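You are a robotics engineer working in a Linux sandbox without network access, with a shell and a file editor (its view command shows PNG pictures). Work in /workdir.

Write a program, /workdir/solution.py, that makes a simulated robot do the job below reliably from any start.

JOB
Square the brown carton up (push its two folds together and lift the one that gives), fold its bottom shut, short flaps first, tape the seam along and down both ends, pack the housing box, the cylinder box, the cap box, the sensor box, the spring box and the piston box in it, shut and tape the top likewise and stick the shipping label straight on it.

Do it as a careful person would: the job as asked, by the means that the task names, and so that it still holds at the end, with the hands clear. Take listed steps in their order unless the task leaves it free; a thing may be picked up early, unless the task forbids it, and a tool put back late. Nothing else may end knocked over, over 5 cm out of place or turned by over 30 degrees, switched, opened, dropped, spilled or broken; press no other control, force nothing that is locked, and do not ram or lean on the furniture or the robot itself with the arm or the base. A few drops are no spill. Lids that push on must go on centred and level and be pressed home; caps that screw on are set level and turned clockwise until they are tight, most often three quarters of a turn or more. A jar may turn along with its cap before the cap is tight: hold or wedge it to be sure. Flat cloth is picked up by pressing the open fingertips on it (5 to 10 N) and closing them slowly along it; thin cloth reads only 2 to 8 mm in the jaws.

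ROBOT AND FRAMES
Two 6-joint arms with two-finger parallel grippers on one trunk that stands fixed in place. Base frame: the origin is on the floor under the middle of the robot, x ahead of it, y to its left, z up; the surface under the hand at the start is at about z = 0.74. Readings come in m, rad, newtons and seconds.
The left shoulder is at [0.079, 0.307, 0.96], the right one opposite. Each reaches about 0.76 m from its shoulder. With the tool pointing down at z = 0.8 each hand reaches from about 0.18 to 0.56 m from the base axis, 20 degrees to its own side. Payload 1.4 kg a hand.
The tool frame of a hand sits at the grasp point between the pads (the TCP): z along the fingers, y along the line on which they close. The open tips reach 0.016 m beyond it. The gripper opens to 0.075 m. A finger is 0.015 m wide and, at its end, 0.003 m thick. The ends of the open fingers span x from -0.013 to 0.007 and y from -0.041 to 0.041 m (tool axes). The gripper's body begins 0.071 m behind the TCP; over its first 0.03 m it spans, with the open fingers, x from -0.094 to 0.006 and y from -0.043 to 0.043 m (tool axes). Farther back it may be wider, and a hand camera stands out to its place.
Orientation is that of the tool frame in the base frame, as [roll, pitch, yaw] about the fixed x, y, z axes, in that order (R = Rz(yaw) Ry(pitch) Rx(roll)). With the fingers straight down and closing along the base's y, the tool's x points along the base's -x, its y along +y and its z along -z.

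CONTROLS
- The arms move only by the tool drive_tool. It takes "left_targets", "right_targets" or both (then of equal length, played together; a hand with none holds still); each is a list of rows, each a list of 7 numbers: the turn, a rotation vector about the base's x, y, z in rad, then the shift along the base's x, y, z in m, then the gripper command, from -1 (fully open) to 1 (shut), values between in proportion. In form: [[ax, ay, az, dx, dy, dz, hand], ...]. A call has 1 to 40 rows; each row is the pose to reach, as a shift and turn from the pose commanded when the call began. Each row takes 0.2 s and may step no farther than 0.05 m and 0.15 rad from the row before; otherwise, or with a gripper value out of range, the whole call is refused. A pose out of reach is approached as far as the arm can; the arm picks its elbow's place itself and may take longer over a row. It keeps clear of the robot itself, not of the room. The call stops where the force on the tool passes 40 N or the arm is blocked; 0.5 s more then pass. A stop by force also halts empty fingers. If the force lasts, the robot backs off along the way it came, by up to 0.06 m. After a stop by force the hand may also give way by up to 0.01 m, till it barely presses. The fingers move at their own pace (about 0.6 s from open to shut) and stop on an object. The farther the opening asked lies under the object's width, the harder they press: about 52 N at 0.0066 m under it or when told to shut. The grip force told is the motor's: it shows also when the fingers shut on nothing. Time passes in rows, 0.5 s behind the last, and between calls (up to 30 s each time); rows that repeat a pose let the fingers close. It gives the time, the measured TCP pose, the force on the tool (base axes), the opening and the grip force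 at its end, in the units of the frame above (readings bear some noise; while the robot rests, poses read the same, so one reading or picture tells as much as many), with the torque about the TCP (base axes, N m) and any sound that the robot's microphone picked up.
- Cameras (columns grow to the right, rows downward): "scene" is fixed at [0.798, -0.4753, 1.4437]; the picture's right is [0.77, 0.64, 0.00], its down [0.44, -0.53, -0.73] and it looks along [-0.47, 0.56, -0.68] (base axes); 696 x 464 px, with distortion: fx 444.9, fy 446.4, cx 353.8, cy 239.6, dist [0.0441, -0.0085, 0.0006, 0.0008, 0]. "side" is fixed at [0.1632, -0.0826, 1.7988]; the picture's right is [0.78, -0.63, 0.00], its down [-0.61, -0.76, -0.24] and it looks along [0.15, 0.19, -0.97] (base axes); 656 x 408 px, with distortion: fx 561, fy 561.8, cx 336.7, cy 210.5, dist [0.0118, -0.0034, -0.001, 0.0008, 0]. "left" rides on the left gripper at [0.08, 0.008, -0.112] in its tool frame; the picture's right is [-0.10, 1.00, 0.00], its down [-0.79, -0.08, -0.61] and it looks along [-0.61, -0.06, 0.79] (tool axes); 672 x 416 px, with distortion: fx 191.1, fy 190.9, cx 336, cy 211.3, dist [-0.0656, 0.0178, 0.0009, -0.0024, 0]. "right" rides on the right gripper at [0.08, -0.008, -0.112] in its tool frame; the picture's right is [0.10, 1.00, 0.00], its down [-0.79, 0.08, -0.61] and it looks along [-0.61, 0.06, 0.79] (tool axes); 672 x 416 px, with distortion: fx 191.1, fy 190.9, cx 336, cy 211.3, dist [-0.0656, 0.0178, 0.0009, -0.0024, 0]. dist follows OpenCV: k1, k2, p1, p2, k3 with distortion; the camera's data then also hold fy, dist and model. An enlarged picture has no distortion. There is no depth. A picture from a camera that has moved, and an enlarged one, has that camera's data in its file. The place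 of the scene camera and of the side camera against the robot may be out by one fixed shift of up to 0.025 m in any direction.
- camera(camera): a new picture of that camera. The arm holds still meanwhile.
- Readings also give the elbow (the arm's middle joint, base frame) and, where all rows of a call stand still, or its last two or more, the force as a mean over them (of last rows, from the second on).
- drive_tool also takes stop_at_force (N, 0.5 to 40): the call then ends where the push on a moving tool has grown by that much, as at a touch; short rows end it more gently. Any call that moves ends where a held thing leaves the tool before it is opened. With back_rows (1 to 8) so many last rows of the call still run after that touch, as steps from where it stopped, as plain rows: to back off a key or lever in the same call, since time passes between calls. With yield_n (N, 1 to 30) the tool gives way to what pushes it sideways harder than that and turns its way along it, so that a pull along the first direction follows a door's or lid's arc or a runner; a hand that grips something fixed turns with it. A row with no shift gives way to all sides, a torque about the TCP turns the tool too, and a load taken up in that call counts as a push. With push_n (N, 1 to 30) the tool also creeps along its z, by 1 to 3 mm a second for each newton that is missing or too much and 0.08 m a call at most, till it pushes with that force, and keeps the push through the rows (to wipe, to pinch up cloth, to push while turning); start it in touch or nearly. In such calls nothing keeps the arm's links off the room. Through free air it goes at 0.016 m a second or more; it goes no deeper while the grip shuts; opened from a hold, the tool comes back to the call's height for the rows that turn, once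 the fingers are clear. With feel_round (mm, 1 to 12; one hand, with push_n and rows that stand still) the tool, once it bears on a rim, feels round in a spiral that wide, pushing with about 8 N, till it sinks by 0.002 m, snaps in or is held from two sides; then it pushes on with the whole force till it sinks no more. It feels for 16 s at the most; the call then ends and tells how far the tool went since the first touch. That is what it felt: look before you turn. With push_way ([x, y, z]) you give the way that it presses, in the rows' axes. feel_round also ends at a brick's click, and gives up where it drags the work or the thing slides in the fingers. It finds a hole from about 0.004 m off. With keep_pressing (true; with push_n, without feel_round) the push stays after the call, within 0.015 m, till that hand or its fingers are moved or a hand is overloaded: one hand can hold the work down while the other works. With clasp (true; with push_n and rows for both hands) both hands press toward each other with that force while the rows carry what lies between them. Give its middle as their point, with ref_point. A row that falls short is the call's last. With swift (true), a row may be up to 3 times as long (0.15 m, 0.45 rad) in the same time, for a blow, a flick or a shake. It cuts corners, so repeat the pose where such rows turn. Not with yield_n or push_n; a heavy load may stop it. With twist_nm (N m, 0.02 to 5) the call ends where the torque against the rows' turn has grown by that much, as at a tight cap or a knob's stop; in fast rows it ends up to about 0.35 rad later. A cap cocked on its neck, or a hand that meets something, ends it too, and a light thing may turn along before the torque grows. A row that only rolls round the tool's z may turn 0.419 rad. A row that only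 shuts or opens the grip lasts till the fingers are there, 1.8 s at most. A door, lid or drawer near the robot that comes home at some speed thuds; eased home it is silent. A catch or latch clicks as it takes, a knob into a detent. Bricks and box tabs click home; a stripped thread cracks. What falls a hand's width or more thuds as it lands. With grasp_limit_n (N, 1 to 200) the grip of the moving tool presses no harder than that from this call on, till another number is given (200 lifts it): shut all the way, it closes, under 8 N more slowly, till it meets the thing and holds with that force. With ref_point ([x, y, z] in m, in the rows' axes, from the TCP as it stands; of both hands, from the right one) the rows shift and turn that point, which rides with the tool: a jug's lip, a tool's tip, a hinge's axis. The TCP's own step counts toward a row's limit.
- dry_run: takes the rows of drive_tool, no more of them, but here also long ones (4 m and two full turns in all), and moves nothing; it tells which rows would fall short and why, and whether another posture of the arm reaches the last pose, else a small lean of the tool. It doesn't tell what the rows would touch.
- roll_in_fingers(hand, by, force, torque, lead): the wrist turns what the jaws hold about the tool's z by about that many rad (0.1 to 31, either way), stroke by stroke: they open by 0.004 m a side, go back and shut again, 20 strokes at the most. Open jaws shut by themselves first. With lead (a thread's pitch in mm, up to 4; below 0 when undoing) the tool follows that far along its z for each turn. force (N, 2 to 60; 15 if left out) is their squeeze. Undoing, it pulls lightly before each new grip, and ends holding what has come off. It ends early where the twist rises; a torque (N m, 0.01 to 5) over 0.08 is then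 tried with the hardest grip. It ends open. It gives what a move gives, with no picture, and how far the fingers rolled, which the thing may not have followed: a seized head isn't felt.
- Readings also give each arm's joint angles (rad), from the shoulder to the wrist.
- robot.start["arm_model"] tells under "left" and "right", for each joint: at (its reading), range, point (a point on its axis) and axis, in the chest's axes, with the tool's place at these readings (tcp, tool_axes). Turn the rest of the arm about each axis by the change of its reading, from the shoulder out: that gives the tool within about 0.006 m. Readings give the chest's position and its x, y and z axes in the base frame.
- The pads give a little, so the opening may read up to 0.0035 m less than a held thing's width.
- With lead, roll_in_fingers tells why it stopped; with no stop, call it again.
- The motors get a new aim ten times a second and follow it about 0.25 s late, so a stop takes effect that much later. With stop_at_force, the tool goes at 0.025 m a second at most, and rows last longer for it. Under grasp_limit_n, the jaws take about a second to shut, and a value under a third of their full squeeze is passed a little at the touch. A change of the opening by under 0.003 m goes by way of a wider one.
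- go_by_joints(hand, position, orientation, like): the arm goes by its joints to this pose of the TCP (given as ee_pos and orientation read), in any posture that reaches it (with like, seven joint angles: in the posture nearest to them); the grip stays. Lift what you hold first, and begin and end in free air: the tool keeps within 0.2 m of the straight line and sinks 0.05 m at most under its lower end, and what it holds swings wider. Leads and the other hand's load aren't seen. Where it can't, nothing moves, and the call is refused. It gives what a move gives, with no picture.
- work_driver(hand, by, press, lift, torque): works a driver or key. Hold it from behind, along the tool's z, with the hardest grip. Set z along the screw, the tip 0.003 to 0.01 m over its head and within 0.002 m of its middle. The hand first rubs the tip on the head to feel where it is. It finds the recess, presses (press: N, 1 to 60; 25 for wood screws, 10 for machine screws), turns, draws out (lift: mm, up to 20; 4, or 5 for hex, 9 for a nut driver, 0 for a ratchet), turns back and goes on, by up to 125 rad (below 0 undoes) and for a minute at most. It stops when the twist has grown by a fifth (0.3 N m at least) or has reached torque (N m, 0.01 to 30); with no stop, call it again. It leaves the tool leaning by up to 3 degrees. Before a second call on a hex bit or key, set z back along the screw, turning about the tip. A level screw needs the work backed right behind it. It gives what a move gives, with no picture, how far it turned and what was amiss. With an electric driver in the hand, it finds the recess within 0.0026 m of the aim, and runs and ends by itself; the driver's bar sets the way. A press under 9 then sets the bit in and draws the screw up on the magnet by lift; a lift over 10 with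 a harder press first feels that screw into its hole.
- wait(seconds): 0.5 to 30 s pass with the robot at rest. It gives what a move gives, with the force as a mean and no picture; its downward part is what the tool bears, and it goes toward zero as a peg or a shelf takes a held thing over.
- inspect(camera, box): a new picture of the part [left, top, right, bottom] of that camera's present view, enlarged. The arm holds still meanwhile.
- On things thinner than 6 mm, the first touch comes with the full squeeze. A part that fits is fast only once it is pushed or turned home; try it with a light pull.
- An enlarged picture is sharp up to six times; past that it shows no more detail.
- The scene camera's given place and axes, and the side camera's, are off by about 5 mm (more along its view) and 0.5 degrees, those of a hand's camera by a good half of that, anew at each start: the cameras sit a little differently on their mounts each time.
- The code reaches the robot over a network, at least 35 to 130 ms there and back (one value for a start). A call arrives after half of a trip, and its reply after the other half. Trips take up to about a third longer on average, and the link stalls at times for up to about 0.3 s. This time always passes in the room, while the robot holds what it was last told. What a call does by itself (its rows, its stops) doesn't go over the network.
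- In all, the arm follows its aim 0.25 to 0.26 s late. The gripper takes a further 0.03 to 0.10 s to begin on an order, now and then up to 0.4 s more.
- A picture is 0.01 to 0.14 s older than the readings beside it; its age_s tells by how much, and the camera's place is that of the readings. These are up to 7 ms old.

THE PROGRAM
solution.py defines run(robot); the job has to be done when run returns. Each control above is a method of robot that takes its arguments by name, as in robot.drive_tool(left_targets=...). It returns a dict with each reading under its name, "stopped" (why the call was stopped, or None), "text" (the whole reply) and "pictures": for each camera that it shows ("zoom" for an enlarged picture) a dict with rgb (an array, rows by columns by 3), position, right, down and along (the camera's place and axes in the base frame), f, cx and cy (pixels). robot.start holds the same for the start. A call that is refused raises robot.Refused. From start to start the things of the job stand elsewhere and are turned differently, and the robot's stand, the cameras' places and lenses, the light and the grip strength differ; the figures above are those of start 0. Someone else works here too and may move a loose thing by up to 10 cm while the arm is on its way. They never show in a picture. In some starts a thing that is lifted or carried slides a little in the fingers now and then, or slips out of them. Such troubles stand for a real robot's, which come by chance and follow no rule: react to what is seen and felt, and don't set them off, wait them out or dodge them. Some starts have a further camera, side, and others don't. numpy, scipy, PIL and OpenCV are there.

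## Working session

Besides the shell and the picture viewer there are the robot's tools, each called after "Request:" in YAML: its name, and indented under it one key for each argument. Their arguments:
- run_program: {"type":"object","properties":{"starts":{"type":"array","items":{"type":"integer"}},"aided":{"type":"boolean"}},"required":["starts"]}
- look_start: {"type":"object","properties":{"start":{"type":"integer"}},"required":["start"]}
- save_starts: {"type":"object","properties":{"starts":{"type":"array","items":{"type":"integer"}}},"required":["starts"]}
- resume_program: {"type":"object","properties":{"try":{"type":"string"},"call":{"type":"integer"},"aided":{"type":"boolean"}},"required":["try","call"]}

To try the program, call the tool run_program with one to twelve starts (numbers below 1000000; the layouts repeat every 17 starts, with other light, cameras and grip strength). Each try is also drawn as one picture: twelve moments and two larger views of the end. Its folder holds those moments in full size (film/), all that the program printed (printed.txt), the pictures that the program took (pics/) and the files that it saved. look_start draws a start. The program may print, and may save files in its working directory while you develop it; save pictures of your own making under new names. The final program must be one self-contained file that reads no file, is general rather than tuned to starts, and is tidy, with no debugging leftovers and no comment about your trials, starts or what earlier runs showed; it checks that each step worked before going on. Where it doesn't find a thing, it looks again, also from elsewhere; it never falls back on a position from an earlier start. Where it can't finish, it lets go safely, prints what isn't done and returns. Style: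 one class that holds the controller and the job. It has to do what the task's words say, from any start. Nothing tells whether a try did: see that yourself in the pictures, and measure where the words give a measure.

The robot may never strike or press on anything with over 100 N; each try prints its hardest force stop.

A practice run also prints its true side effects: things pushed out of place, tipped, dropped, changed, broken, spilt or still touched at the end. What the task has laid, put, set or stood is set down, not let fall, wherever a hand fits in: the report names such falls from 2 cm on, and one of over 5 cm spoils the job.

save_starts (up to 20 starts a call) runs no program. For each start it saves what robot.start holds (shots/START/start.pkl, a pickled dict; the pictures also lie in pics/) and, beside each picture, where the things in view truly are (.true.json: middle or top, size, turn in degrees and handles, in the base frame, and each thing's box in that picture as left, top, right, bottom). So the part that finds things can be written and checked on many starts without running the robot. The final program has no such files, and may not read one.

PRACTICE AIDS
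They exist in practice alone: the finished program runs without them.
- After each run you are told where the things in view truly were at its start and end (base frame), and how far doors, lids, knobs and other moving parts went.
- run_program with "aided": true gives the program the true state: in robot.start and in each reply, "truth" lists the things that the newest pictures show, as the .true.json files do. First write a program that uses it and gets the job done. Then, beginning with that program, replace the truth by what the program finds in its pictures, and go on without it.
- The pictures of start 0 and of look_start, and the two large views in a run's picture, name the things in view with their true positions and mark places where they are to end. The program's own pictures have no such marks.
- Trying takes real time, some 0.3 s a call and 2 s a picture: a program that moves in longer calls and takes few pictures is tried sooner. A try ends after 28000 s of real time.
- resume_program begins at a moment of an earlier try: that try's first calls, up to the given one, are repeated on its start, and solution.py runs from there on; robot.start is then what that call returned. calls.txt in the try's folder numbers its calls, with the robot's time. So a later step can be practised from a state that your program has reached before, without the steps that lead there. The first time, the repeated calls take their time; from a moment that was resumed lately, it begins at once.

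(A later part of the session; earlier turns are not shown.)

```bash
cd /workdir; cat src/h_carton.py src/i_job.py
```

```text
    # ------------------------------------------------------------ working on the carton

    def refind(self, views, model, guess, spread, screens, widely):
        """Fits a model that begins with x, y and yaw, seeking it round about if need be: numbers and share."""
        found = [fit(views, model, guess, spread, screens=screens)[::2]]
        middle = np.mean([part.pos for part in model(guess)], 0)
        for view in best_views(views, middle, 0.15, 2) if widely and found[0][1] < 0.72 else ():
            for _, *place in search([view], lambda *site: model(np.r_[site, guess[3:]]), guess[:2], 0.14,
                                    guess[2] + np.arange(-48, 49, 8), screens, 0.01)[:3]:
                found.append(fit(views, model, np.r_[place, guess[3:]], spread, screens=screens)[::2])
        return max(found, key=lambda result: result[1])

    def fit_carton(self, views, carton, widely):
        def shaped(x):
            return carton._replace(site=x[:3], corner=x[3], upper=x[4:])

        spread = np.r_[PLACE_DOUBT, 0.5 if carton.lower or carton.corner < 5 else 8,
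                       np.where(np.abs(carton.upper) < 10, 2, 12)]
        x, share = self.refind(views, lambda x: shaped(x).parts(), np.r_[carton.site, carton.corner, carton.upper],
                               spread, self.obstacles(["carton", "board"])[1:], widely)
        return shaped(x), share

    def merit(self, views, carton, share):
        """How well a state of the carton explains the views: by its outline, what it covers and its inner edges."""
        parts, others = carton.parts(), self.obstacles(["carton"])[1:]
        return share + sum(cover(view, parts, others, self.carton.centre()) / 0.02
                           + inner_edges(view, parts, others) / 330 for view in views)

    def see(self):
        """Looks at the carton with all cameras: it is in one of the states `outcomes`, or as it was."""
        self.outcomes = self.outcomes or (self.carton,)
        held_down = self.aims["left"].force.any()
        states = [state for state in self.outcomes if state.upper[1] > 72 or not held_down]
        self.carton = states[0]
        x, y, height = self.carton.centre()
        site, idle = vec(x, y, self.carton.site[2]), [hand for hand in HANDS if not self.busy(hand)]
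        self.approach(*at_site(site, self.steps_for(watching(height, site[2], idle), site, ())))
        views = self.watch(states[0].centre(), 0.27) + [self.look(hand) for hand in idle]
        for widely in (False, True):
            carton, share = max((self.fit_carton(views, state, widely) for state in states),
                                key=lambda seen: self.merit(views, *seen))
            if share > 0.72:
                break
        if share < 0.5:
            raise RuntimeError("the carton is not as it should be")
        self.carton, self.outcomes = carton, ()
        for name in ("gun", "board"):
            if name in self.places:
                self.update(name, views)
        return views

    def update(self, name, views, widely=False):
        """Corrects a thing's place by the views; tells whether they show it."""
        place, share = self.refind(views, lambda x: THINGS[name].model(*x), self.places[name], PLACE_DOUBT,
                                   self.obstacles([name, "board"])[1:], widely)
        if share > 0.65:
            self.places[name] = place
        return share > 0.65

    def approach(self, step):
        """Takes the hands to a step, first the one that would be in the other's way."""
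        def room(hand):
            other = OTHER[hand]
            return self.clearance(self.body(hand, getattr(step, hand)), self.body(other, self.aims[other]), STAND)

        for hand in sorted(aims_of(step), key=room, reverse=True):
            self.travel(hand, getattr(step, hand))

    def steps_for(self, recipe, site, without=("carton",)):
        plan = self.plan([recipe], site, without)
        if plan.margin < -0.02:
            raise RuntimeError("there is no room to work")
        return plan.steps[0]

    def begin(self, recipe, *changes):
        """Goes to a recipe's first step, checks from there where the carton is, and gives the steps at that site.

        Each of the `changes` tells how the carton may be after them.
        """
        steps = self.steps_for(recipe, self.carton.site)
        self.park(*set(HANDS) - set(aims_of(steps[0])))
        self.approach(at_site(self.carton.site, steps)[0])
        views = self.watch(self.carton.centre(), 0.27) + [self.look(hand) for hand in aims_of(steps[0])]
        seen, share = self.fit_carton(views, self.carton, False)
        if share < 0.45 or np.linalg.norm(seen.centre() - self.carton.centre()) > 0.015:
            raise RuntimeError("the carton has moved")
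        self.carton, self.outcomes = seen, (*(seen._replace(**change) for change in changes), seen)
        return at_site(seen.site, steps)

    def perform(self, recipe, *changes):
        """Goes through a recipe and looks what has come of it."""
        self.move(*self.begin(recipe, *changes))
        self.see()

    def site_for(self, recipes, enough):
        """A better site for these recipes than the carton's own, or None if that has room enough."""
        here = min(self.plan(recipes, self.carton.site).margin,
                   *self.footing(rim_balls(self.carton), planes(self.obstacles(["carton"])), self.carton.site))
        if here > enough:
            return None
        there = self.plan(recipes, self.carton.site, roaming=self.carton)
        return there.site if there.margin > here + 0.005 else None

    def fingertip(self, hand):
        pos, rot = self.true_pose(hand)
        return pos + rot @ CORNER

    def span(self):
        return np.linalg.norm(self.fingertip("left") - self.fingertip("right"))

    def square_up(self):
        for enough in (0.004, -0.004) if self.carton.corner < 12 else ():
            site = self.site_for([squaring(), hoisting()], enough)
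            if site is None:
                break
            self.perform(carrying(pressing(), pressing(), seen_from(self.carton.site, site), 1.8), {"site": site})
        steps = self.begin(squaring(), {"corner": 88}, {"corner": 35})
        touch, push, lift, finish = steps[:3], steps[3:7], steps[7:9], steps[9:]
        self.move(*touch)
        for hand in HANDS:
            self.errors[hand][14] += np.clip(TABLE - self.fingertip(hand)[2], -0.004, 0.004)
        self.move(*push)
        flat = self.span()
        if flat < LENGTH + WIDTH - 0.028:
            raise RuntimeError("a fingertip slipped off its fold")
        for harder in (1.05, 1.2, 1.35):
            self.move(Step(*(aim._replace(force=harder * aim.force) for aim in lift[0][:2]), 0.008, 2), lift[1])
            if flat - self.span() > 0.004:
                break
        if not 0.004 < flat - self.span() < 0.045:
            self.move(lift[0], *push[::-1], touch[1])
            raise RuntimeError("the carton did not open")
        self.move(*finish)
        self.see()

    def stand_up(self):
        site = self.plan([tucking(TABLE + RIM, 170), pinching(90), dangling()], TUCKING_SITE,
                         roaming=self.carton._replace(lying=False)).site
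        self.perform(carrying(hoisting(self.carton.corner), dangling(), seen_from(self.carton.site, site)),
                     {"site": site, "lying": False})

    def tuck_bottom(self):
        square, tuck = self.carton._replace(corner=90), tucking(TABLE + RIM, 170)
        if max(square.upper) < 12:
            site = self.plan([tuck, pinching(90)], square.site, roaming=square).site
            self.perform(carrying(pinching(self.carton.corner), pinching(92), seen_from(square.site, site)),
                         {"site": site, "corner": 90})
        self.perform(tuck, {"upper": (90, 0, 90, 0)})

    def lay_down(self):
        site = self.carton.site + OFF_MIDDLE * heading(self.carton.site[2] + 90)
        self.perform(ROLL_DOWN, Carton(site, 90, lower=90)._asdict())

    def turn_upright(self):
        site = self.carton.site - OFF_MIDDLE * heading(self.carton.site[2] + 90)
        self.perform(ROLL_OVER, {"site": site, "lying": False})

    def tow(self, recipes, liked, reserved=()):
        """Drags the standing carton to where these recipes have most room."""
        hold, friction = towing(self.carton.centre()[2]), 0.3 + 0.25 * len(self.done & set(BOXES))
        site = self.plan([*recipes, hold], liked, roaming=self.carton, reserved=reserved).site
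        if not alike(site, self.carton.site):
            self.perform(carrying(hold, hold, seen_from(self.carton.site, site), friction), {"site": site})

    def tuck_top(self):
        tuck = tucking(TABLE + FACE, 124)
        self.tow([tuck], TUCKING_SITE)
        self.perform(tuck, *({"upper": (right, 0, left, 0)} for right, left in ((65, 65), (65, 15), (15, 65))))

    # ------------------------------------------------------------ taking things up

    def locate(self, name):
        """Looks all over the table for a thing that is not where it was; gives its name as it now stands, or None."""
        stances = [stance for stance in THINGS if stance.startswith(name)]
        self.places = {other: place for other, place in self.places.items() if other not in stances}
        views = self.look_round(OVER_MIDDLE + OVER_SIDE)
        place, merit, stance = max(((*self.find(stance, views, self.haunt(name, True), 0.55), stance)
                                    for stance in stances), key=lambda found: found[1])
        if merit < 0.27:
            return None
        self.places[stance] = place
        return stance

    def take(self, name, recipe):
        """Takes up a thing by a recipe in the frame of its place, after a look from just above it."""
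        for _ in range(4):
            if name not in self.places:
                raise RuntimeError(f"the {name} is not where it was")
            place = self.places[name]
            turns = (0, 180) if name in BLOCKS else (0,)
            plan = min((self.plan([recipe], place + (0, 0, by), [name, "board"]) for by in turns),
                       key=lambda plan: np.linalg.norm(plan.costs))
            if plan.margin < -0.03:
                del self.places[name]
                raise RuntimeError(f"the {name} is out of reach")
            self.places[name], steps = plan.site, plan.steps[0]
            self.approach(at_site(plan.site, steps)[0])
            views = self.watch(vec(*place[:2], TABLE), 0.27) + [self.look(hand) for hand in aims_of(steps[0])]
            if not (self.update(name, views, True) or any(self.update(name, [view]) for view in views[::-1])):
                del self.places[name]
            elif alike(self.places[name], plan.site):
                self.update(name, views[-1:])
                off_board = np.any(np.abs(seen_from(self.places["board"], self.places[name])[:2]) > BOARD_SIZE / 2)
                self.move(*at_site(self.places[name], steps, (TABLE - BOARD_TOP) * (name in BLOCKS and off_board)))
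                return self.places.pop(name)
        raise RuntimeError(f"the {name} does not lie still")

    def true_grasp(self, hand, views, parts, grasp):
        """How a hand truly holds a thing with these parts."""
        pos, rot = self.true_pose(hand)

        def changed(x):
            return grasp[0] + x[:3], from_rotvec(x[3:]) @ grasp[1]

        def model(x):
            axes = rot @ changed(x)[1].T
            return [part._replace(pos=pos - axes @ changed(x)[0], rot=axes) for part in parts]

        x, _, share = fit(views, model, np.zeros(6), (0.008, 0.001, 0.004, 0.015, 0.06, 0.015))
        return changed(x if share > 0.4 else np.zeros(6))

    def gun_grasp(self):
        views = self.watch(self.aims["right"].pos, 0.25) + [self.look("right")]
        return self.true_grasp("right", views, lying_gun(0, 0, 0), GUN_GRASP)

    # ------------------------------------------------------------ sealing

    def seal(self, end):
        """Shuts the long flaps that face up and tapes them."""
        centre = self.carton.centre()[2]
        shutting, *later = {"bottom": (shutting_bottom, ROLL_DOWN, ROLL_OVER),
                            "top": (shutting_top, Recipe(labelling, []))}[end]
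        if "gun" not in self.places and not self.locate("gun"):
            raise RuntimeError("the tape gun is not to be seen")
        if max(self.carton.upper[1::2]) < 12:
            self.tow([shutting(), taping(centre), *later], TAPING_SITE, [self.room_for_gun()])
        changes = [{"upper": (90, far, 90, near)} for far, near in ((90, 90), (50, 50), (90, 25), (45, 8), (15, 50))]
        if min(self.carton.upper[1::2]) < 72:
            bent = max(self.carton.upper[1], 0)
            self.perform(shutting(bent) if bent < 30 else shutting_again(centre, bent), *changes)
        self.outcomes = tuple(self.carton._replace(**change) for change in changes)
        if min(self.carton.upper[1::2]) < 72:
            raise RuntimeError("the long flaps did not shut")
        self.carton, self.outcomes = self.outcomes[0], self.outcomes[:2]
        place = self.take("gun", taking_gun())
        self.gun_home = place if self.gun_home is None else self.gun_home
        self.tape()
        self.put_gun_back()
        if not np.nanmin(self.tape_profile(self.see())) > 0.2:
            raise RuntimeError("the tape has a gap")
        self.done.add(end)

    def room_for_gun(self):
        """The space that the carton must leave for the hand that takes the gun."""
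        body = self.body("right", at_site(self.places["gun"], taking_gun().steps(0))[1].right)
        return shadow(np.vstack([body.hand, body.links]) + (0, 0, 0, 0.008), self.carton.centre()[2] + FACE)

    def tape(self):
        centre, site = self.carton.centre()[2], self.carton.site
        self.travel("right", at_site(site, self.steps_for(taping(centre), site))[0].right)
        above, hold, *steps = at_site(site, self.steps_for(taping(centre, self.gun_grasp()), site))
        if not self.busy("left"):
            self.travel("left", above.left)
            self.move(hold)
        self.move(above._replace(left=None), *steps)

    def tape_profile(self, views):
        """How much yellower the seam is than the card beside it, from the left leg's end to the right one's."""
        top, rot = self.carton.centre() + FACE * Z, turn(Z, self.carton.site[2])
        depths = np.arange(0.014, 0.036, 0.01)
        spots = ([(-END * X - depth * Z, -X) for depth in depths[::-1]]
                 + [(x * X, Z) for x in np.linspace(-0.1, 0.1, 21)] + [(END * X - depth * Z, X) for depth in depths])
        profile = np.full(len(spots), np.nan)
        for index, (spot, normal) in enumerate(spots):
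            points = top + (spot + np.outer((-0.008, 0.008, -0.045, 0.045), Y)) @ rot.T
            for view in views:
                pixels, facing = project(view, points), unit(view["pose"][0] - points[0]) @ rot @ normal
                if facing > 0.25 and sample(view["free"], pixels).min() > 0.9:
                    yellow = sample(view["tone"], pixels) @ (1, -1, 0)
                    profile[index] = np.fmax(profile[index], yellow[:2].min() - yellow[2:].mean())
        return profile

    def put_gun_back(self):
        self.park("left")
        home = self.gun_home
        self.approach(at_site(home, self.steps_for(taking_gun(), home))[-1])
        above, beside, down, low, high = at_site(home, self.steps_for(taking_gun(self.gun_grasp()), home))
        self.move(high, low._replace(pace=0.012), down._replace(pace=0.004, hold=1, grips=None))
        self.places["gun"], self.gun_home = home, None
        self.move(beside._replace(hold=3), above)

    # ------------------------------------------------------------ packing and labelling

    def pack(self, name):
        if not self.busy("left"):
            stance = name if name in self.places else self.locate(name)
            if stance is None and np.linalg.norm((self.lost_at - self.carton.centre())[:2]) < END:
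                self.done.add(name)
                return
            if stance in FALLEN:
                yaw = self.take(stance, laying(stance))[2] + 90 * stance.endswith("end")
                self.places[name] = vec(*self.aims["left"].pos[:2], yaw)
            if not self.done & set(BOXES) or self.plan([stowing(name)], self.carton.site).margin < -0.01:
                self.tow([stowing(box) for box in BOXES if box not in self.done], PACKING_SITE)
            self.park("right")
            self.take(name, taking_box(name))
        self.approach(at_site(self.carton.site, self.steps_for(stowing(name), self.carton.site))[0])
        grasp = self.true_grasp("left", [self.look("left")], box_parts(name, 0, 0, 0), box_grasp(name))
        self.move(*self.begin(stowing(name, grasp[0] - box_grasp(name)[0])))
        self.done.add(name)

    def lay_label(self):
        self.park("left")
        if not self.busy("right"):
            if "label" not in self.places:
                self.locate("label")
            self.places["label"] = self.take("label", Recipe(taking_label, []))
        self.approach(at_site(self.carton.site, self.steps_for(Recipe(labelling, []), self.carton.site))[0])
        views = self.watch(self.carton.centre() + 0.08 * Z, 0.2) + [self.look("right")]
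        seen, share = self.fit_carton(views, self.carton, False)
        if share < 0.45 or not alike(seen.site, self.carton.site):
            raise RuntimeError("the carton has moved")
        hanging, _, share = fit(views, lambda x: label_parts(LABEL_SPOT + vec(0.016, 0, x[3]), x[4], *x[:3]),
                                np.r_[self.carton.site, CARTON_TOP + 0.079, 46], (0.01, 0.01, 10, 0.004, 4))
        if share < 0.4:
            raise RuntimeError("the label does not hang in the fingers as it should")
        self.move(*at_site(seen.site, at_site(seen_from(hanging[:3], self.carton.site), labelling()[1:])))
        self.done.add("laid")

    def press_label(self):
        views, site = self.see(), self.carton.site
        place, share = self.refind(views, lambda x: label_parts(CARTON_TOP * Z, 0, *x),
                                   site + turn(Z, site[2]) @ LABEL_SPOT, PLACE_DOUBT, (), True)
        if share < 0.5:
            raise RuntimeError("the label is not on the carton")
        steps = at_site(place, self.steps_for(dabbing(), place))
        self.park("left")
        self.approach(steps[0])
        self.move(*steps)
        self.done.add("pressed")

    # ------------------------------------------------------------ the job

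    def undone(self):
        """The stages that are still to do, by how the carton was last seen: words and action."""
        done, carton = self.done, self.carton or Carton(ZERO)
        turned, long_flaps_bent = carton.lower > 0, max(carton.upper[1::2]) > 12
        return [(words, action) for words, action, finished in (
            ("find the things", self.survey, "survey" in done),
            ("square the carton up", self.square_up, carton.corner > 70 or not carton.lying),
            ("stand it on end", self.stand_up, turned or not carton.lying),
            ("fold the short bottom flaps", self.tuck_bottom, turned or long_flaps_bent or min(carton.upper[::2]) > 80),
            ("shut and tape the bottom", partial(self.seal, "bottom"), "bottom" in done),
            ("lay the carton down", self.lay_down, turned),
            ("turn it upright", self.turn_upright, turned and not carton.lying),
            *((f"pack the {name} box", partial(self.pack, name), name in done) for name in BOXES),
            ("fold the short top flaps", self.tuck_top, turned and (long_flaps_bent or min(carton.upper[::2]) > 50)),
            ("shut and tape the top", partial(self.seal, "top"), "top" in done),
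            ("lay the label on", self.lay_label, "laid" in done),
            ("press the label down", self.press_label, "pressed" in done)) if not finished]

    def let_go(self):
        """Takes the force off both hands and draws them back; they keep only what they carry."""
        eased, back = {}, {}
        for hand, aim in self.aims.items():
            here = Aim(*self.true_pose(hand), aim.opening, load=aim.load)
            if aim.load.name and (self.opening(hand) > 0.012 or aim.load.name == "label"):
                eased[hand], back[hand] = here, shifted(here, np.clip(1.0 - here.pos[2], 0.02, 0.12) * Z)
            else:
                self.lost_at = here.pos if aim.load.name else self.lost_at
                opening = min(self.opening(hand) + 0.008, WIDE) if aim.opening == 0 else aim.opening
                eased[hand] = here._replace(opening=opening, load=NO_LOAD)
                back[hand] = shifted(eased[hand], 0.015 * Z - 0.05 * here.rot[:, 2])
            if min(self.margins([Step(**{hand: back[hand]})], STAND)) < -0.012:
                back[hand] = eased[hand]
        self.move(Step(**eased, pace=0.01, hold=3), Step(**back, pace=0.01))

    def recover(self):
        """After trouble: frees the hands, puts the gun back and looks at the carton anew."""
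        self.let_go()
        if self.aims["right"].load.name == "gun" and self.gun_home is not None:
            self.put_gun_back()
        self.park(*HANDS)
        if "survey" in self.done:
            self.see()

    def attempt(self, action):
        """Tells whether an action went through without trouble."""
        try:
            action()
        except (RuntimeError, self.robot.Refused) as trouble:
            print("Trouble:", trouble)
            return False
        return True

    def work(self):
        tries, sound = Counter(), True
        while sound and (stages := self.undone()) and tries[stages[0][0]] < TRIES:
            words, action = stages[0]
            tries[words] += 1
            sound = any(self.attempt(each) for each in (action, self.recover, self.recover, self.recover))
        if not sound:
            self.attempt(self.let_go)
        self.attempt(partial(self.park, *HANDS))
        if self.undone():
            print("Not done:", ", ".join(words for words, _ in self.undone()))


def run(robot):
    Packer(robot).work()
```

```bash
cd /workdir; cat src/g_survey.py; cat dev.py; cat /tmp/whole.py; cat tools/res.sh; cat tools/pl.py; cat /tmp/t4.py
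```

```text
    # ------------------------------------------------------------ survey

    def survey(self):
        """Finds the things, and from many views of them the errors of the arms and cameras."""
        for camera, picture in self.cameras.items():
            self.develop(camera, picture)
        self.carton, self.places = None, {}
        views = self.look_round(OVER_MIDDLE + OVER_SIDE)
        for hand in HANDS:
            self.find_mount(hand, [view for view in views if view["camera"] == hand])
        for middle in patches(mosaic(views, "card", 0.01), 0.24, self.haunt("carton"), 1):
            found = (self.find("carton", [view], np.linalg.norm(FLOOR - middle, axis=2) < 0.3, 0.72)[0]
                     for view in best_views(views, vec(*middle, TABLE), 0.22, 8))
            self.places.update(islice((("carton", place) for place in found if place is not None), 1))
        if not self.places:
            raise RuntimeError("the flat carton was not found")
        self.calibrate(views)
        for swing in (None, -0.7, -1.2, 0.3):
            if swing and len(self.places) < len(SOUGHT):
                self.map_table(views)
                views += self.look_round([(swing, 0.1, 1.6, 1.3, 1.57, 0)])
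            for name in SOUGHT:
                if name not in self.places and (place := self.find(name, views, self.haunt(name))[0]) is not None:
                    self.places[name] = place
        if len(self.places) < len(SOUGHT):
            raise RuntimeError("not found: " + ", ".join(name for name in SOUGHT if name not in self.places))
        self.calibrate(views)
        self.map_table(views)
        self.done.add("survey")

    def look_round(self, postures):
        """Views from the fixed cameras, and from the idle hands in those of the postures that have room."""
        views, idle = [], [hand for hand in HANDS if not self.busy(hand)]
        self.park(*idle[:-1])
        for hand in reversed(idle):
            for posture in postures:
                aim, other = self.aim_at(hand, posture), self.body(OTHER[hand], self.aims[OTHER[hand]])
                if self.clearance(self.body(hand, aim), other, planes(self.obstacles())) > -0.01:
                    self.travel(hand, aim._replace(opening=WIDE))
                    views.append(self.look(hand))
            self.park(hand)
        return views + [self.look(camera) for camera in self.cameras if camera not in HANDS]

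    def find_mount(self, hand, views):
        """Sets the place of a hand's camera by the last 60 pixels of each open finger, dark in all its views."""
        view, errors = views[0], self.errors[hand]
        grey = np.median([each["rgb"].mean(2) for each in views], 0)
        pos, rot = self.true_pose(hand, view["read"])
        tips = pos + np.array([FINGERTIP, FINGERTIP * (1, -1, 1)]) @ rot.T
        seen = []
        for pixel in project(view, tips):
            patch = cv2.resize(cv2.getRectSubPix(grey, (41, 41), pixel.tolist()), None, fx=8, fy=8)
            blobs = cv2.connectedComponents(np.uint8(patch < np.percentile(patch, (2, 60)).mean()))[1]
            topmost = np.argwhere(blobs == blobs.flat[patch.argmin()])[:60 * 8 ** 2]
            seen.append(pixel + (topmost.mean(0)[::-1] + 0.5) / 8 - 20.5)

        def residuals(shift):
            pose = self.camera_pose(view, np.r_[errors[:6], shift, errors[9:]])
            return np.r_[(project(view, tips, pose) - seen).ravel() / 0.3, shift / 0.004]

        errors[6:9] = least_squares(residuals, np.zeros(3), np.full(3, 1e-4))

    def calibrate(self, views):
        """Takes in one view after another, refining the cameras' errors and the things' places together."""
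        doubts = {**{name: ARM_DOUBT if name in HANDS else CAMERA_DOUBT for name in self.errors},
                  **{name: PLACE_DOUBT for name in self.places}, "view": VIEW_DOUBT}
        ends = np.cumsum([len(doubt) for doubt in doubts.values()])
        slots = {name: slice(end - len(doubts[name]), end) for name, end in zip(doubts, ends)}
        state = np.concatenate([*self.errors.values(), *self.places.values(), np.zeros(6)])
        prior = np.diag(np.concatenate(list(doubts.values())) ** 2)
        covariance = prior.copy()
        reaches = (0.015, 0.008, 0.004) if len(self.places) > 1 else (0.05, 0.04, 0.025, 0.012, 0.006)

        def model(x):
            return [part for name in self.places for part in THINGS[name].model(*x[slots[name]])]

        def pose_of(x):
            pos, rot = self.camera_pose(view, x[slots[view["camera"]]])
            return pos + x[-6:-3], from_rotvec(x[-3:]) @ rot

        for view in views:
            state[-6:], covariance[-6:], covariance[:, -6:] = 0, prior[-6:], prior[:, -6:]
            if view["camera"] not in HANDS:
                place, view["pose"] = state[slots["carton"]], pose_of(state)
                seen = search([view], flat_parts, place[:2], 0.07, place[2:])[0]
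                state[slots[view["camera"]]][:2] += place[:2] - seen[1:3]
            x, narrowed, view["share"] = fit([view], model, state, covariance, reaches, pose_of=pose_of)
            if view["share"] > 0.5:
                state, covariance = x, (narrowed + narrowed.T) / 2
        self.places = {name: state[slots[name]] for name in self.places}
        self.carton = flat_carton(*self.places["carton"])
        self.errors = {name: state[slots[name]] for name in self.errors}
        for view in views:
            view["pose"] = self.camera_pose(view, self.errors[view["camera"]])

    def haunt(self, name, anywhere=False):
        """The region of FLOOR in which to seek a thing; boxes are on the board, unless they may be `anywhere`."""
        left, right = (np.linalg.norm(FLOOR - SHOULDER[hand][:2], axis=2) for hand in HANDS)
        region = left < 0.62 if name in BOXES and anywhere else np.minimum(left, right) < 0.7
        if "board" in self.places and not anywhere:
            region &= footprint(board_parts(*self.places["board"])) == (name in BOXES)
        return region & ~footprint(self.obstacles([name, "board"])[1:])

    def map_table(self, views):
        """Maps how far each spot is from the rim of the table, and from walls and tall things."""
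        def square(size):
            return np.ones((size, size), np.uint8)

        bare = cv2.medianBlur((mosaic(views, "table", 0) > 0.5).astype(np.uint8), 5)
        top = cv2.morphologyEx(bare | footprint(self.obstacles()[1:], 0.01), cv2.MORPH_CLOSE, square(13))
        top = cv2.morphologyEx(top, cv2.MORPH_OPEN, square(5))
        ray = FLOOR / (np.linalg.norm(FLOOR, axis=2, keepdims=True) + 1e-9)
        nearer = sum(on_floor(top, FLOOR * share) for share in np.linspace(0, 1, 40)) > 0
        farther = sum(on_floor(top, FLOOR + ray * step) for step in np.linspace(0, 0.8, 40)) > 0
        room = top | farther & ~nearer | (FLOOR[..., 0] < 0.3) & (np.abs(FLOOR[..., 1]) < 0.47)
        room = cv2.dilate(cv2.morphologyEx(room, cv2.MORPH_CLOSE, square(5)), square(3))
        self.table, self.room = depth_within(top), depth_within(room)
"""dev wrapper: builds job from src/, logs calls, compares with truth, saves state for resume"""
import sys,os,glob,pickle,json,time,traceback,copy
os.environ.setdefault('OMP_NUM_THREADS','1'); os.environ.setdefault('OPENBLAS_NUM_THREADS','1')
SRC=''.join(open(_f).read() for _f in sorted(glob.glob(os.environ.get('SRCDIR','/workdir/src')+'/*.py'))); open('job.py','w').write(SRC); exec(compile(SRC,os.path.abspath('job.py'),'exec'))
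def f3(v,n=3): return ('['+' '.join(f'{x:.{n}f}' for x in v)+']').replace('-0 ','0 ').replace('-0]','0]')
Load.__new__.__defaults__=(None,)
def restore(s,res):
    s.lost_at=ZERO; s.unsure=set(); s.done={'survey'}; s.outcomes=(); s.gun_home=None; s.__dict__.update(pickle.load(open(res,'rb')))
    s.aims={h:a if a.load.centre is not None else a._replace(load=NO_LOAD) for h,a in s.aims.items()}
class Dev(Packer):
    def __init__(s,robot,res=None):
        s.fh=open('log.txt','w'); s.rec=open('rec.pkl','wb'); s.n=0; s.truth={}; s.seen={}; s.t0=time.time(); s.npic=0
        if res:
            restore(s,res); s.robot=robot
        else:
            super().__init__(robot); s.note('start',{},robot.start)
    def log(s,*a): print(*a,file=s.fh,flush=True)
    def keep(s,tag):
        pickle.dump({k:v for k,v in s.__dict__.items() if k not in('robot','fh','rec','t0','npic','V','chunk','after','roller','stop','maxfail','nfail')},open(f'state_{tag}.pkl','wb'))
        s.log(f'=== {tag} call {s.n} t={s.readings["time_s"]:.0f} real={time.time()-s.t0:.0f} cpu={time.process_time():.0f}')
    def note(s,control,a,r):
        pickle.dump((s.n,control,a,{**r,'pictures':{k:{**p,'rgb':cv2.imencode('.png',p['rgb'])[1]} for k,p in (r.get('pictures') or {}).items() if control in('start','camera','inspect')}}),s.rec); s.rec.flush()
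        o=[]
        if control not in('camera','inspect'): s.fresh=set()
        for t in r.get('truth') or []:
            k=t['name']; s.truth[k]=t; s.fresh.add(k)
            if 'now' in t:
                a=''.join(w[0] if w!='back' else 'k' for w in k.split()[2:]); b=t['now']
                if a not in('kw','rw') and abs(s.seen.get(a,0)-b)>1.5: o.append(f'{a}={b:.0f}'); s.seen[a]=b
            elif 'centre' in t and 'hose' not in k:
                a=k.split()[-1] if 'box' not in k else k.split()[0]; b=np.r_[np.array(t['centre'])*1e3,t['yaw'],t['tilt']]
                if k in s.seen and np.abs(s.seen[k]-b).max()>2.5: o.append(a+f3(b,0)); s.seen[k]=b
                s.seen.setdefault(k,b)
        if any(x.startswith('carton') for x in o): o=[x for x in o if not x.startswith(tuple(BOXES))]
        return ' '.join(o)
    def call(s,control,**a):
        r=super().call(control,**a); s.n+=1; s.extra=s.note(control,a,r)
        ex=[l[:160] for l in r['text'].split('\n') if l and not l.startswith(('stops so far','left_','right_','chest','time_s','left joints allow','right joints allow','taken','hardest press','head pan'))]
        if ex and control=='drive_tool': s.extra+=' !! '+' | '.join(ex)
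        if control!='drive_tool' and s.extra: s.log(f'#{s.n}',s.extra)
        return r
    chunk=40
    def drive(s,steps):
        n=len(next(iter(steps.values()))); k=40 if any(f.name=='travel' for f in traceback.extract_stack()) else s.chunk if s.n<getattr(s,'chunk_till',1e9) else 40
        for i in range(0,n,k): s.drive1({h:P[i:i+k] for h,P in steps.items()})
    after=None
    def drive1(s,steps):
        try: super().drive(steps)
        finally:
            fr=[f for f in traceback.extract_stack() if f.filename.endswith('job.py') and f.name not in('move','travel','drive','settle')] or traceback.extract_stack()[-3:-2]
            o=f'#{s.n} {fr[-1].name[:7]}'
            for h,P in steps.items():
                p,R=s.true_pose(h); a=P[-1]; F=np.array(s.readings[h+'_force']); e=(p+R@a.at-a.pos-a.rot@a.at)*1e3
                o+=f' {h[0].upper()}'+(f'e{f3(e,0)}' if abs(e).max()>3 else '')+(f'F{f3(F,0)}' if abs(F).max()>4 else '')
                if s.readings[h+'_grip_force']>3 and s.opening(h)>.0002: o+=f" op{s.opening(h)*1e3:.1f}"
            if s.after==s.roller: s.roller(' '.join(re.findall('heard: (.*)',s.extra)))
            elif not(fr[-1].name in('survey','park','approach') and not s.extra):
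                s.log(o,s.extra)
                if s.after: s.after()
    def fit_carton(s,views,carton,widely):
        c,sh=super().fit_carton(views,carton,widely); o=f'   fit{len(views)}{"W"*widely} {sh:.2f} {f3(c.site*[1e3,1e3,1],0)} c{c.corner:.0f} {f3(c.upper,0)}'
        t=s.true_carton()
        if t: o+=' err'+f3(np.r_[(c.centre()-t[0]-s.gauge)*1e3,wrap(c.site[2]-t[1],180)],0)
        if sh>.45: s.log(o)
        s.npic+=1; cv2.imwrite(f'fit{s.n}_{s.npic}.jpg',np.hstack([crop(v,c.parts(),c.centre(),.24,360) for v in views])); return c,sh
    def true_carton(s):
        W={k:s.truth['brown carton'+k] for k in('',' back wall',' left wall',' right wall') if 'brown carton'+k in s.fresh}
        for a,b in(('',' back wall'),(' left wall',' right wall')):
            if a in W and b in W: p,q=np.array(W[a]['centre']),np.array(W[b]['centre']); return (p+q)/2,(azimuth(q-p) if a else W[a]['yaw'])
    def plan(s,recipes,site,*a,**k):
        t=time.time(); p=super().plan(recipes,site,*a,**k)
        if (p.margin<.006 or k.get('roaming')) and 'spy' not in recipes[0].steps.__qualname__: s.log(f'   plan {" ".join(r.steps.__qualname__[:7] for r in recipes)} m{p.margin*1e3:.0f}',f3(p.site*[1e3,1e3,1],0) if k.get('roaming') else '',f'{time.time()-t:.0f}s')
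        return p
    def stages(s,*names):
        for n in names:
            try: getattr(s,n.split('-')[0])(*n.split('-')[1:]) if isinstance(n,str) else n()
            except Exception as e:
                s.log('FAIL',n,repr(e) if isinstance(e,RuntimeError) else repr(e)+' '.join(f'{f.name}:{f.lineno}' for f in traceback.extract_tb(e.__traceback__))); s.keep('fail'); s.carton and s.watch(s.carton.centre(),.25); return False
            if n=='survey': s.compare()
            s.keep(n if isinstance(n,str) else n.__name__)
        return True
    gauge=np.zeros(3); nstage=0; stop=None
    def attempt(s,action):
        n='-'.join([action.func.__name__,*action.args]) if isinstance(action,partial) else action.__name__
        if n==s.stop: raise SystemExit
        def act():
            try: action()
            except Exception as e:
                s.log('FAIL',n,repr(e)[:200],' '.join(f'{f.name}:{f.lineno}' for f in traceback.extract_tb(e.__traceback__)[1:5 if isinstance(e,RuntimeError) else 20])); s.nfail=getattr(s,'nfail',0)+1; s.keep(f'fail{s.n}')
                if s.nfail>s.maxfail: s.carton and s.watch(s.carton.centre(),.25); raise SystemExit
                raise
        ok=super().attempt(act)
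        if ok and n=='survey': s.compare()
        if ok: s.keep(n+(str(s.n) if n=='recover' or os.path.exists(f'state_{n}.pkl') else ''))
        return ok
    maxfail=3
    def work(s):
        if type(s).__name__=='Dev': sys.stdout=open(os.devnull,'w')
        try: super().work(); s.log('END',[w for w,_ in s.undone()][:1])
        except SystemExit: s.log('STOPPED')
        if s.carton and type(s).__name__=='Dev': cv2.imwrite('end.png',np.hstack([crop(v,None,s.carton.centre(),.17,320) for v in s.watch(s.carton.centre(),.2)]))
    def tape_profile(s,views):
        p=super().tape_profile(views); s.log('   tape',f3(p[[0,1,2,3,8,13,18,23,24,25,26]]*100,0),f'min{np.nanmin(p)*100:.0f}'); cv2.imwrite(f'tape{s.n}.png',unroll(s,views)); return p
    def true_grasp(s,hand,views,parts,grasp):
        g=super().true_grasp(hand,views,parts,grasp); s.log('   grasp',f3((g[0]-grasp[0])*1e3,0),f3(np.degrees(to_rotvec(g[1]@grasp[1].T)),0)); return g
    def fingertip(s,h):
        p=super().fingertip(h)
        if traceback.extract_stack()[-2].name=='square_up': s.log(f'   touch {h} {(p[2]-TABLE)*1e3:.1f}')
        return p
    def gun_grasp(s): s.grasp=super().gun_grasp(); return s.grasp
    def roller(s,x=''):
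        a=s.aims['right']; p,R=s.true_pose('right'); g=getattr(s,'grasp',GUN_GRASP); G=R@g[1].T; C=turn(Z,-s.carton.site[2]); top=s.carton.centre()+FACE*Z
        o=f"#{s.n} {x} tilt{np.degrees(np.arctan2(-G[2,0],(C@G)[0,0])):.0f} ax{f3(np.degrees(C@G[:,2])[::2],0)} aim{f3(C@(a.pos+a.rot@a.at-top)*1e3,0)} is{f3(C@(p+R@a.at-top)*1e3,0)}"
        if 'red tape gun' in s.fresh: o+=' true-est'+f3(C@(s.truth['red tape gun']['centre']+s.gauge-p+G@g[0])*1e3,0)
        s.log(o)
    def compare(s):
        t=s.truth.get('brown carton back wall')
        if t: s.gauge=np.r_[(s.places['carton']+.075*heading(s.places['carton'][2])-t['centre'])[:2],0]
        o=''
        for n,p in s.places.items():
            t=s.truth.get({'carton':'brown carton','gun':'red tape gun','label':'shipping label','board':'order board'}.get(n,n+' box'))
            if t:
                c=np.array(t['centre'])+(.075*heading(t['yaw']) if n=='carton' else 0)
                o+=f' {n[:3]}'+f3(np.r_[(p[:2]-c[:2])*1e3,wrap(p[2]-t['yaw']-(90 if n=='label' else 0),360 if n in('gun','label') else 180)],0)
        s.log('err',o)
def paint(v,parts,dim=True):
    im=np.ascontiguousarray((v['rgb']*((.7+.3*v['free'][...,None]) if dim else 1))[...,::-1].astype(np.uint8))
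    if parts:
        o=outline(v,parts)
        for p,i in zip(o.pixel,o.inner): cv2.circle(im,tuple(np.round(p).astype(int).tolist()),1,(255,0,255) if i else (0,0,255),-1)
    return im
def records(run):
    f=open(run+'/rec.pkl','rb')
    while True:
        try: n,c,a,r=pickle.load(f)
        except EOFError: return
        for p in r['pictures'].values(): p['rgb']=cv2.imdecode(p['rgb'],1)
        yield n,c,a,r
class Replay:
    Refused=ValueError
    def __init__(s,run): s.it=records(run); s.start=next(s.it)[3]
    def __getattr__(s,k):
        def f(**a):
            n,c,_,r=next(s.it); assert c==k,(n,c,k); return r
        return f
def crop(v,parts,p,r,size=260):
    c=project(v,p)[0]; k=size/2/(r*v['focal'][0]/max(.05,(p-v['pose'][0])@v['pose'][1][:,2]))
    im=cv2.warpAffine(np.ascontiguousarray((v['rgb']*(.8+.2*v['free'][...,None]))[...,::-1]),np.array([[k,0,size/2-k*c[0]],[0,k,size/2-k*c[1]]]),(size,size),flags=cv2.INTER_CUBIC).clip(0,255).astype(np.uint8)
    if parts:
        o=outline(v,parts)
        for q,i in zip((o.pixel-c)*k+size/2,o.inner): cv2.circle(im,tuple(np.round(q).astype(int).tolist()),1,(255,255,0) if i else (255,0,255),-1)
    return im
def roll(d,x,z,tilt,along=0,up=0,y=-.003,**how):
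    a=holding(GUN_LOAD,d.grasp,vec(x,y,d.carton.centre()[2]+FACE+z),turn(Y,tilt)@turn(X,90),ROLLER,vec(along,0,up))
    d.move(*at_site(d.carton.site,[Step(right=a,**{'pace':.006,**how})]))
def shot(d,p,r,cams=('scene','side'),size=300):
    p=d.carton.centre()+turn(Z,d.carton.site[2])@vec(*p)
    vs=[v for v in d.watch(p,r) if v['camera'] in cams]+[d.look(h) for h in HANDS if h in cams]
    d.V=getattr(d,'V',[])+[np.vstack([(255*(crop(v,None,p,r,size)/255)**.75).astype(np.uint8) for v in vs])]; cv2.imwrite('/workdir/v/a.png',np.hstack(d.V))
def unroll(d,views,c=None):
    """the seam's band, unrolled: left wall, top, right wall; best view of each"""
    c=c or d.carton; o=[]; R=turn(Z,c.site[2]); top=c.centre()+FACE*Z
    vv=np.arange(.06,-.06,-.001)[:,None,None]*Y
    for n,P in((-X,-END*X+np.arange(-.09,0,.001)[:,None]*Z),(Z,np.arange(-END,END,.001)[:,None]*X),(X,END*X-np.arange(0,.09,.001)[:,None]*Z)):
        Q=top+(P+vv)@R.T; m=Q.mean((0,1))
        v=max(views,key=lambda v:sample(v['free'],project(v,Q)).mean()**3*min(v['focal'][0],900)*((v['pose'][0]-m)@R@n)/np.linalg.norm(v['pose'][0]-m)**2)
        im=sample(v['rgb'],project(v,Q)); im=(im*150/np.median(im[...,0])).clip(0,255); im[:4,::10]=255; o+=[im,0*im[:,:2]]
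    return np.hstack(o)[...,::-1].astype(np.uint8)
def tips(d):
    def f(x=''):
        C=turn(Z,-d.carton.site[2]); o=f'#{d.n}'; O=vec(*d.carton.site[:2],TABLE)
        for h in HANDS:
            a=d.aims[h]; p,R=d.true_pose(h); o+=f' {h[0].upper()}{f3(C@(p+R@a.at-O)*1e3,0)}z{(a.pos+a.rot@a.at-O)[2]*1e3:.0f} F{f3((C@d.readings[h+"_force"])[::2],0)}'
        t=d.truth['brown carton']; w=[d.truth['brown carton '+k+' wall']['now'] for k in('left','right') if 'brown carton '+k+' wall' in d.fresh]
        d.log(o,f"c{f3(C@(t['centre']+d.gauge-O)*1e3,0)} y{wrap(t['yaw']-d.carton.site[2]):.0f} t{t['tilt']:.0f} w{f3(w[:1],1)}")
    d.roller=d.after=f
def walls(d):
    def f(x=''):
        T=d.truth; o=f'#{d.n}'
        c={k:np.array(T['brown carton'+k]['centre'])+d.gauge for k in('',' back wall',' left wall',' right wall')}
        up=unit(c[' back wall']-c['']); u=unit(c[' right wall']-c[' left wall']); ax=unit(cross(up,u)); n=cross(ax,up)
        for h in HANDS:
            a=d.aims[h]; p,R=d.true_pose(h); q=p+R@a.at-c[f' {h} wall']
            o+=f' {h[0].upper()}{f3(np.array([q@n,q@ax,q@up])*1e3,0)} F{f3(turn(Z,-d.carton.site[2])@d.readings[h+"_force"],0)}'
        d.log(o,f"z{(c[''][2]+c[' back wall'][2])/2*1e3:.0f} t{np.degrees(np.arcsin(-ax[2])):.0f} c{np.degrees(np.arccos(up@u)):.0f}",sum('brown carton'+k in d.fresh for k in c))
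    d.roller=d.after=f
def _span(s):
    v=Packer.span(s); C=turn(Z,-s.carton.site[2]); O=vec(*s.carton.site[:2],TABLE)
    s.log(f'   span{v*1e3:.0f}',*[f3(C@(p+R@CORNER-O)*1e3,1) for p,R in map(s.true_pose,HANDS)]); return v
Dev.span=_span
def true_roller(T):
    """roller centre relative to the true top centre of the carton, and the gun's true tilt"""
    g=T['red tape gun']; c=np.array(g['centre']); h=np.array(g['handles'][0])-c
    f,b=(np.array(T['brown carton'+k]['centre']) for k in('',' back wall')); psi=wrap(T['brown carton']['yaw']+50,180)-50; C=turn(Z,-psi); h=C@h
    tilt=np.degrees(np.arctan2(h[2],-h[0]))+HANDLE_OFF
    return C@(c-(f+b)/2)-FACE*Z+turn(Y,tilt)@turn(X,90)@ROLLER,tilt
HANDLE_OFF=10.5
import sys; sys.path.insert(0,'/workdir')
from dev import *
def run(robot):
    d=Dev(robot); d.stop=STOP; d.maxfail=2
    m=re.search(r'start(\d+)',os.getcwd()+' '+os.path.realpath('.'))
    if m and int(m.group(1)) in NOSIDE: d.cameras.pop('side',0); d.errors.pop('side',0); d.log('no side')
    d.work()
# res.sh RUN STATE STOP [maxfail] [chunk]
(cat /tmp/res.py; echo "STATE='$1/state_$2.pkl'; STOP='$3'; MAXF=${4:-0}; CHUNK=${5:-40}") > /workdir/solution.py; grep "=== $2 " /workdir/runs/$1/log.txt
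import sys; sys.path.insert(0,'/workdir/tools')
from maps import *
from multiprocessing import Pool
def get(s):
    d=load(RUNS[s]); d.carton=flat_carton(*d.places['carton']); return d
def spy(r,o):
    def f(*a): o[:]=a; return r.steps(*a)
    return Recipe(f,r.choices)
def P(d,rs,site,**k):
    os_=[[] for r in rs]; t=time.time(); m,s,pl,co=d.plan([spy(r,o) for r,o in zip(rs,os_)],site,**k); parts=planes(d.obstacles(k.get('without',('carton',)))); w=[]
    for i,st in enumerate(pl):
        lab=[f'{i}.{j}{h[0]}{x}' for j,q in enumerate(st) for h in aims_of(q) for x in 'jc']; w+=zip(d.margins(at_site(s,st),parts),lab)
    if k.get('roaming'): w+=zip(d.footing(rim_balls(k['roaming']),parts,s),('things','room','edge'))
    return s,f"{m*1e3:.0f} c{np.linalg.norm(co):.1f} {min(w)[1]} ({s[0]:.2f},{s[1]:.2f},{s[2]:.0f}) "+'|'.join(' '.join(f'{x*(1e3 if c[2]<1 and c[0]>-1 else 1):.0f}' for x,c in zip(o,r.choices)) for o,r in zip(os_,rs))+f' {time.time()-t:.0f}s'
def allof(f):
    S=[int(a) for a in sys.argv[1:]] or [s for s in sorted(RUNS) if s!=2]
    for s,o in zip(S,Pool(2).imap(f,S)): print(s,o,flush=True)
import sys; sys.path.insert(0,'/workdir/tools')
from pl import *
def f(k):
    d=get(6); d.log=lambda *a:0; d.places={}; d.room[:]=1; d.table[:]=1
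    c=d.carton=Carton(vec(.39,0,-75),90,(65,0,65,0),90,lying=False); z=c.centre()[2]
    site=vec(*[(.455,-.033,-41),(.455,-.08,-49),(.465,-.1,-41),(.44,0,-30),(.42,-.05,-35),(.45,-.15,-50),(.48,-.05,-30),(.4,-.1,-50)][k])
    return f3(site)+''.join(' | '+re.sub(r'\(.*\)|c\d\S*| \d+s','',P(d,[r],site)[1]) for r in (shutting_top(),taping(z),Recipe(labelling,[]),towing(z)))
allof(f)
```

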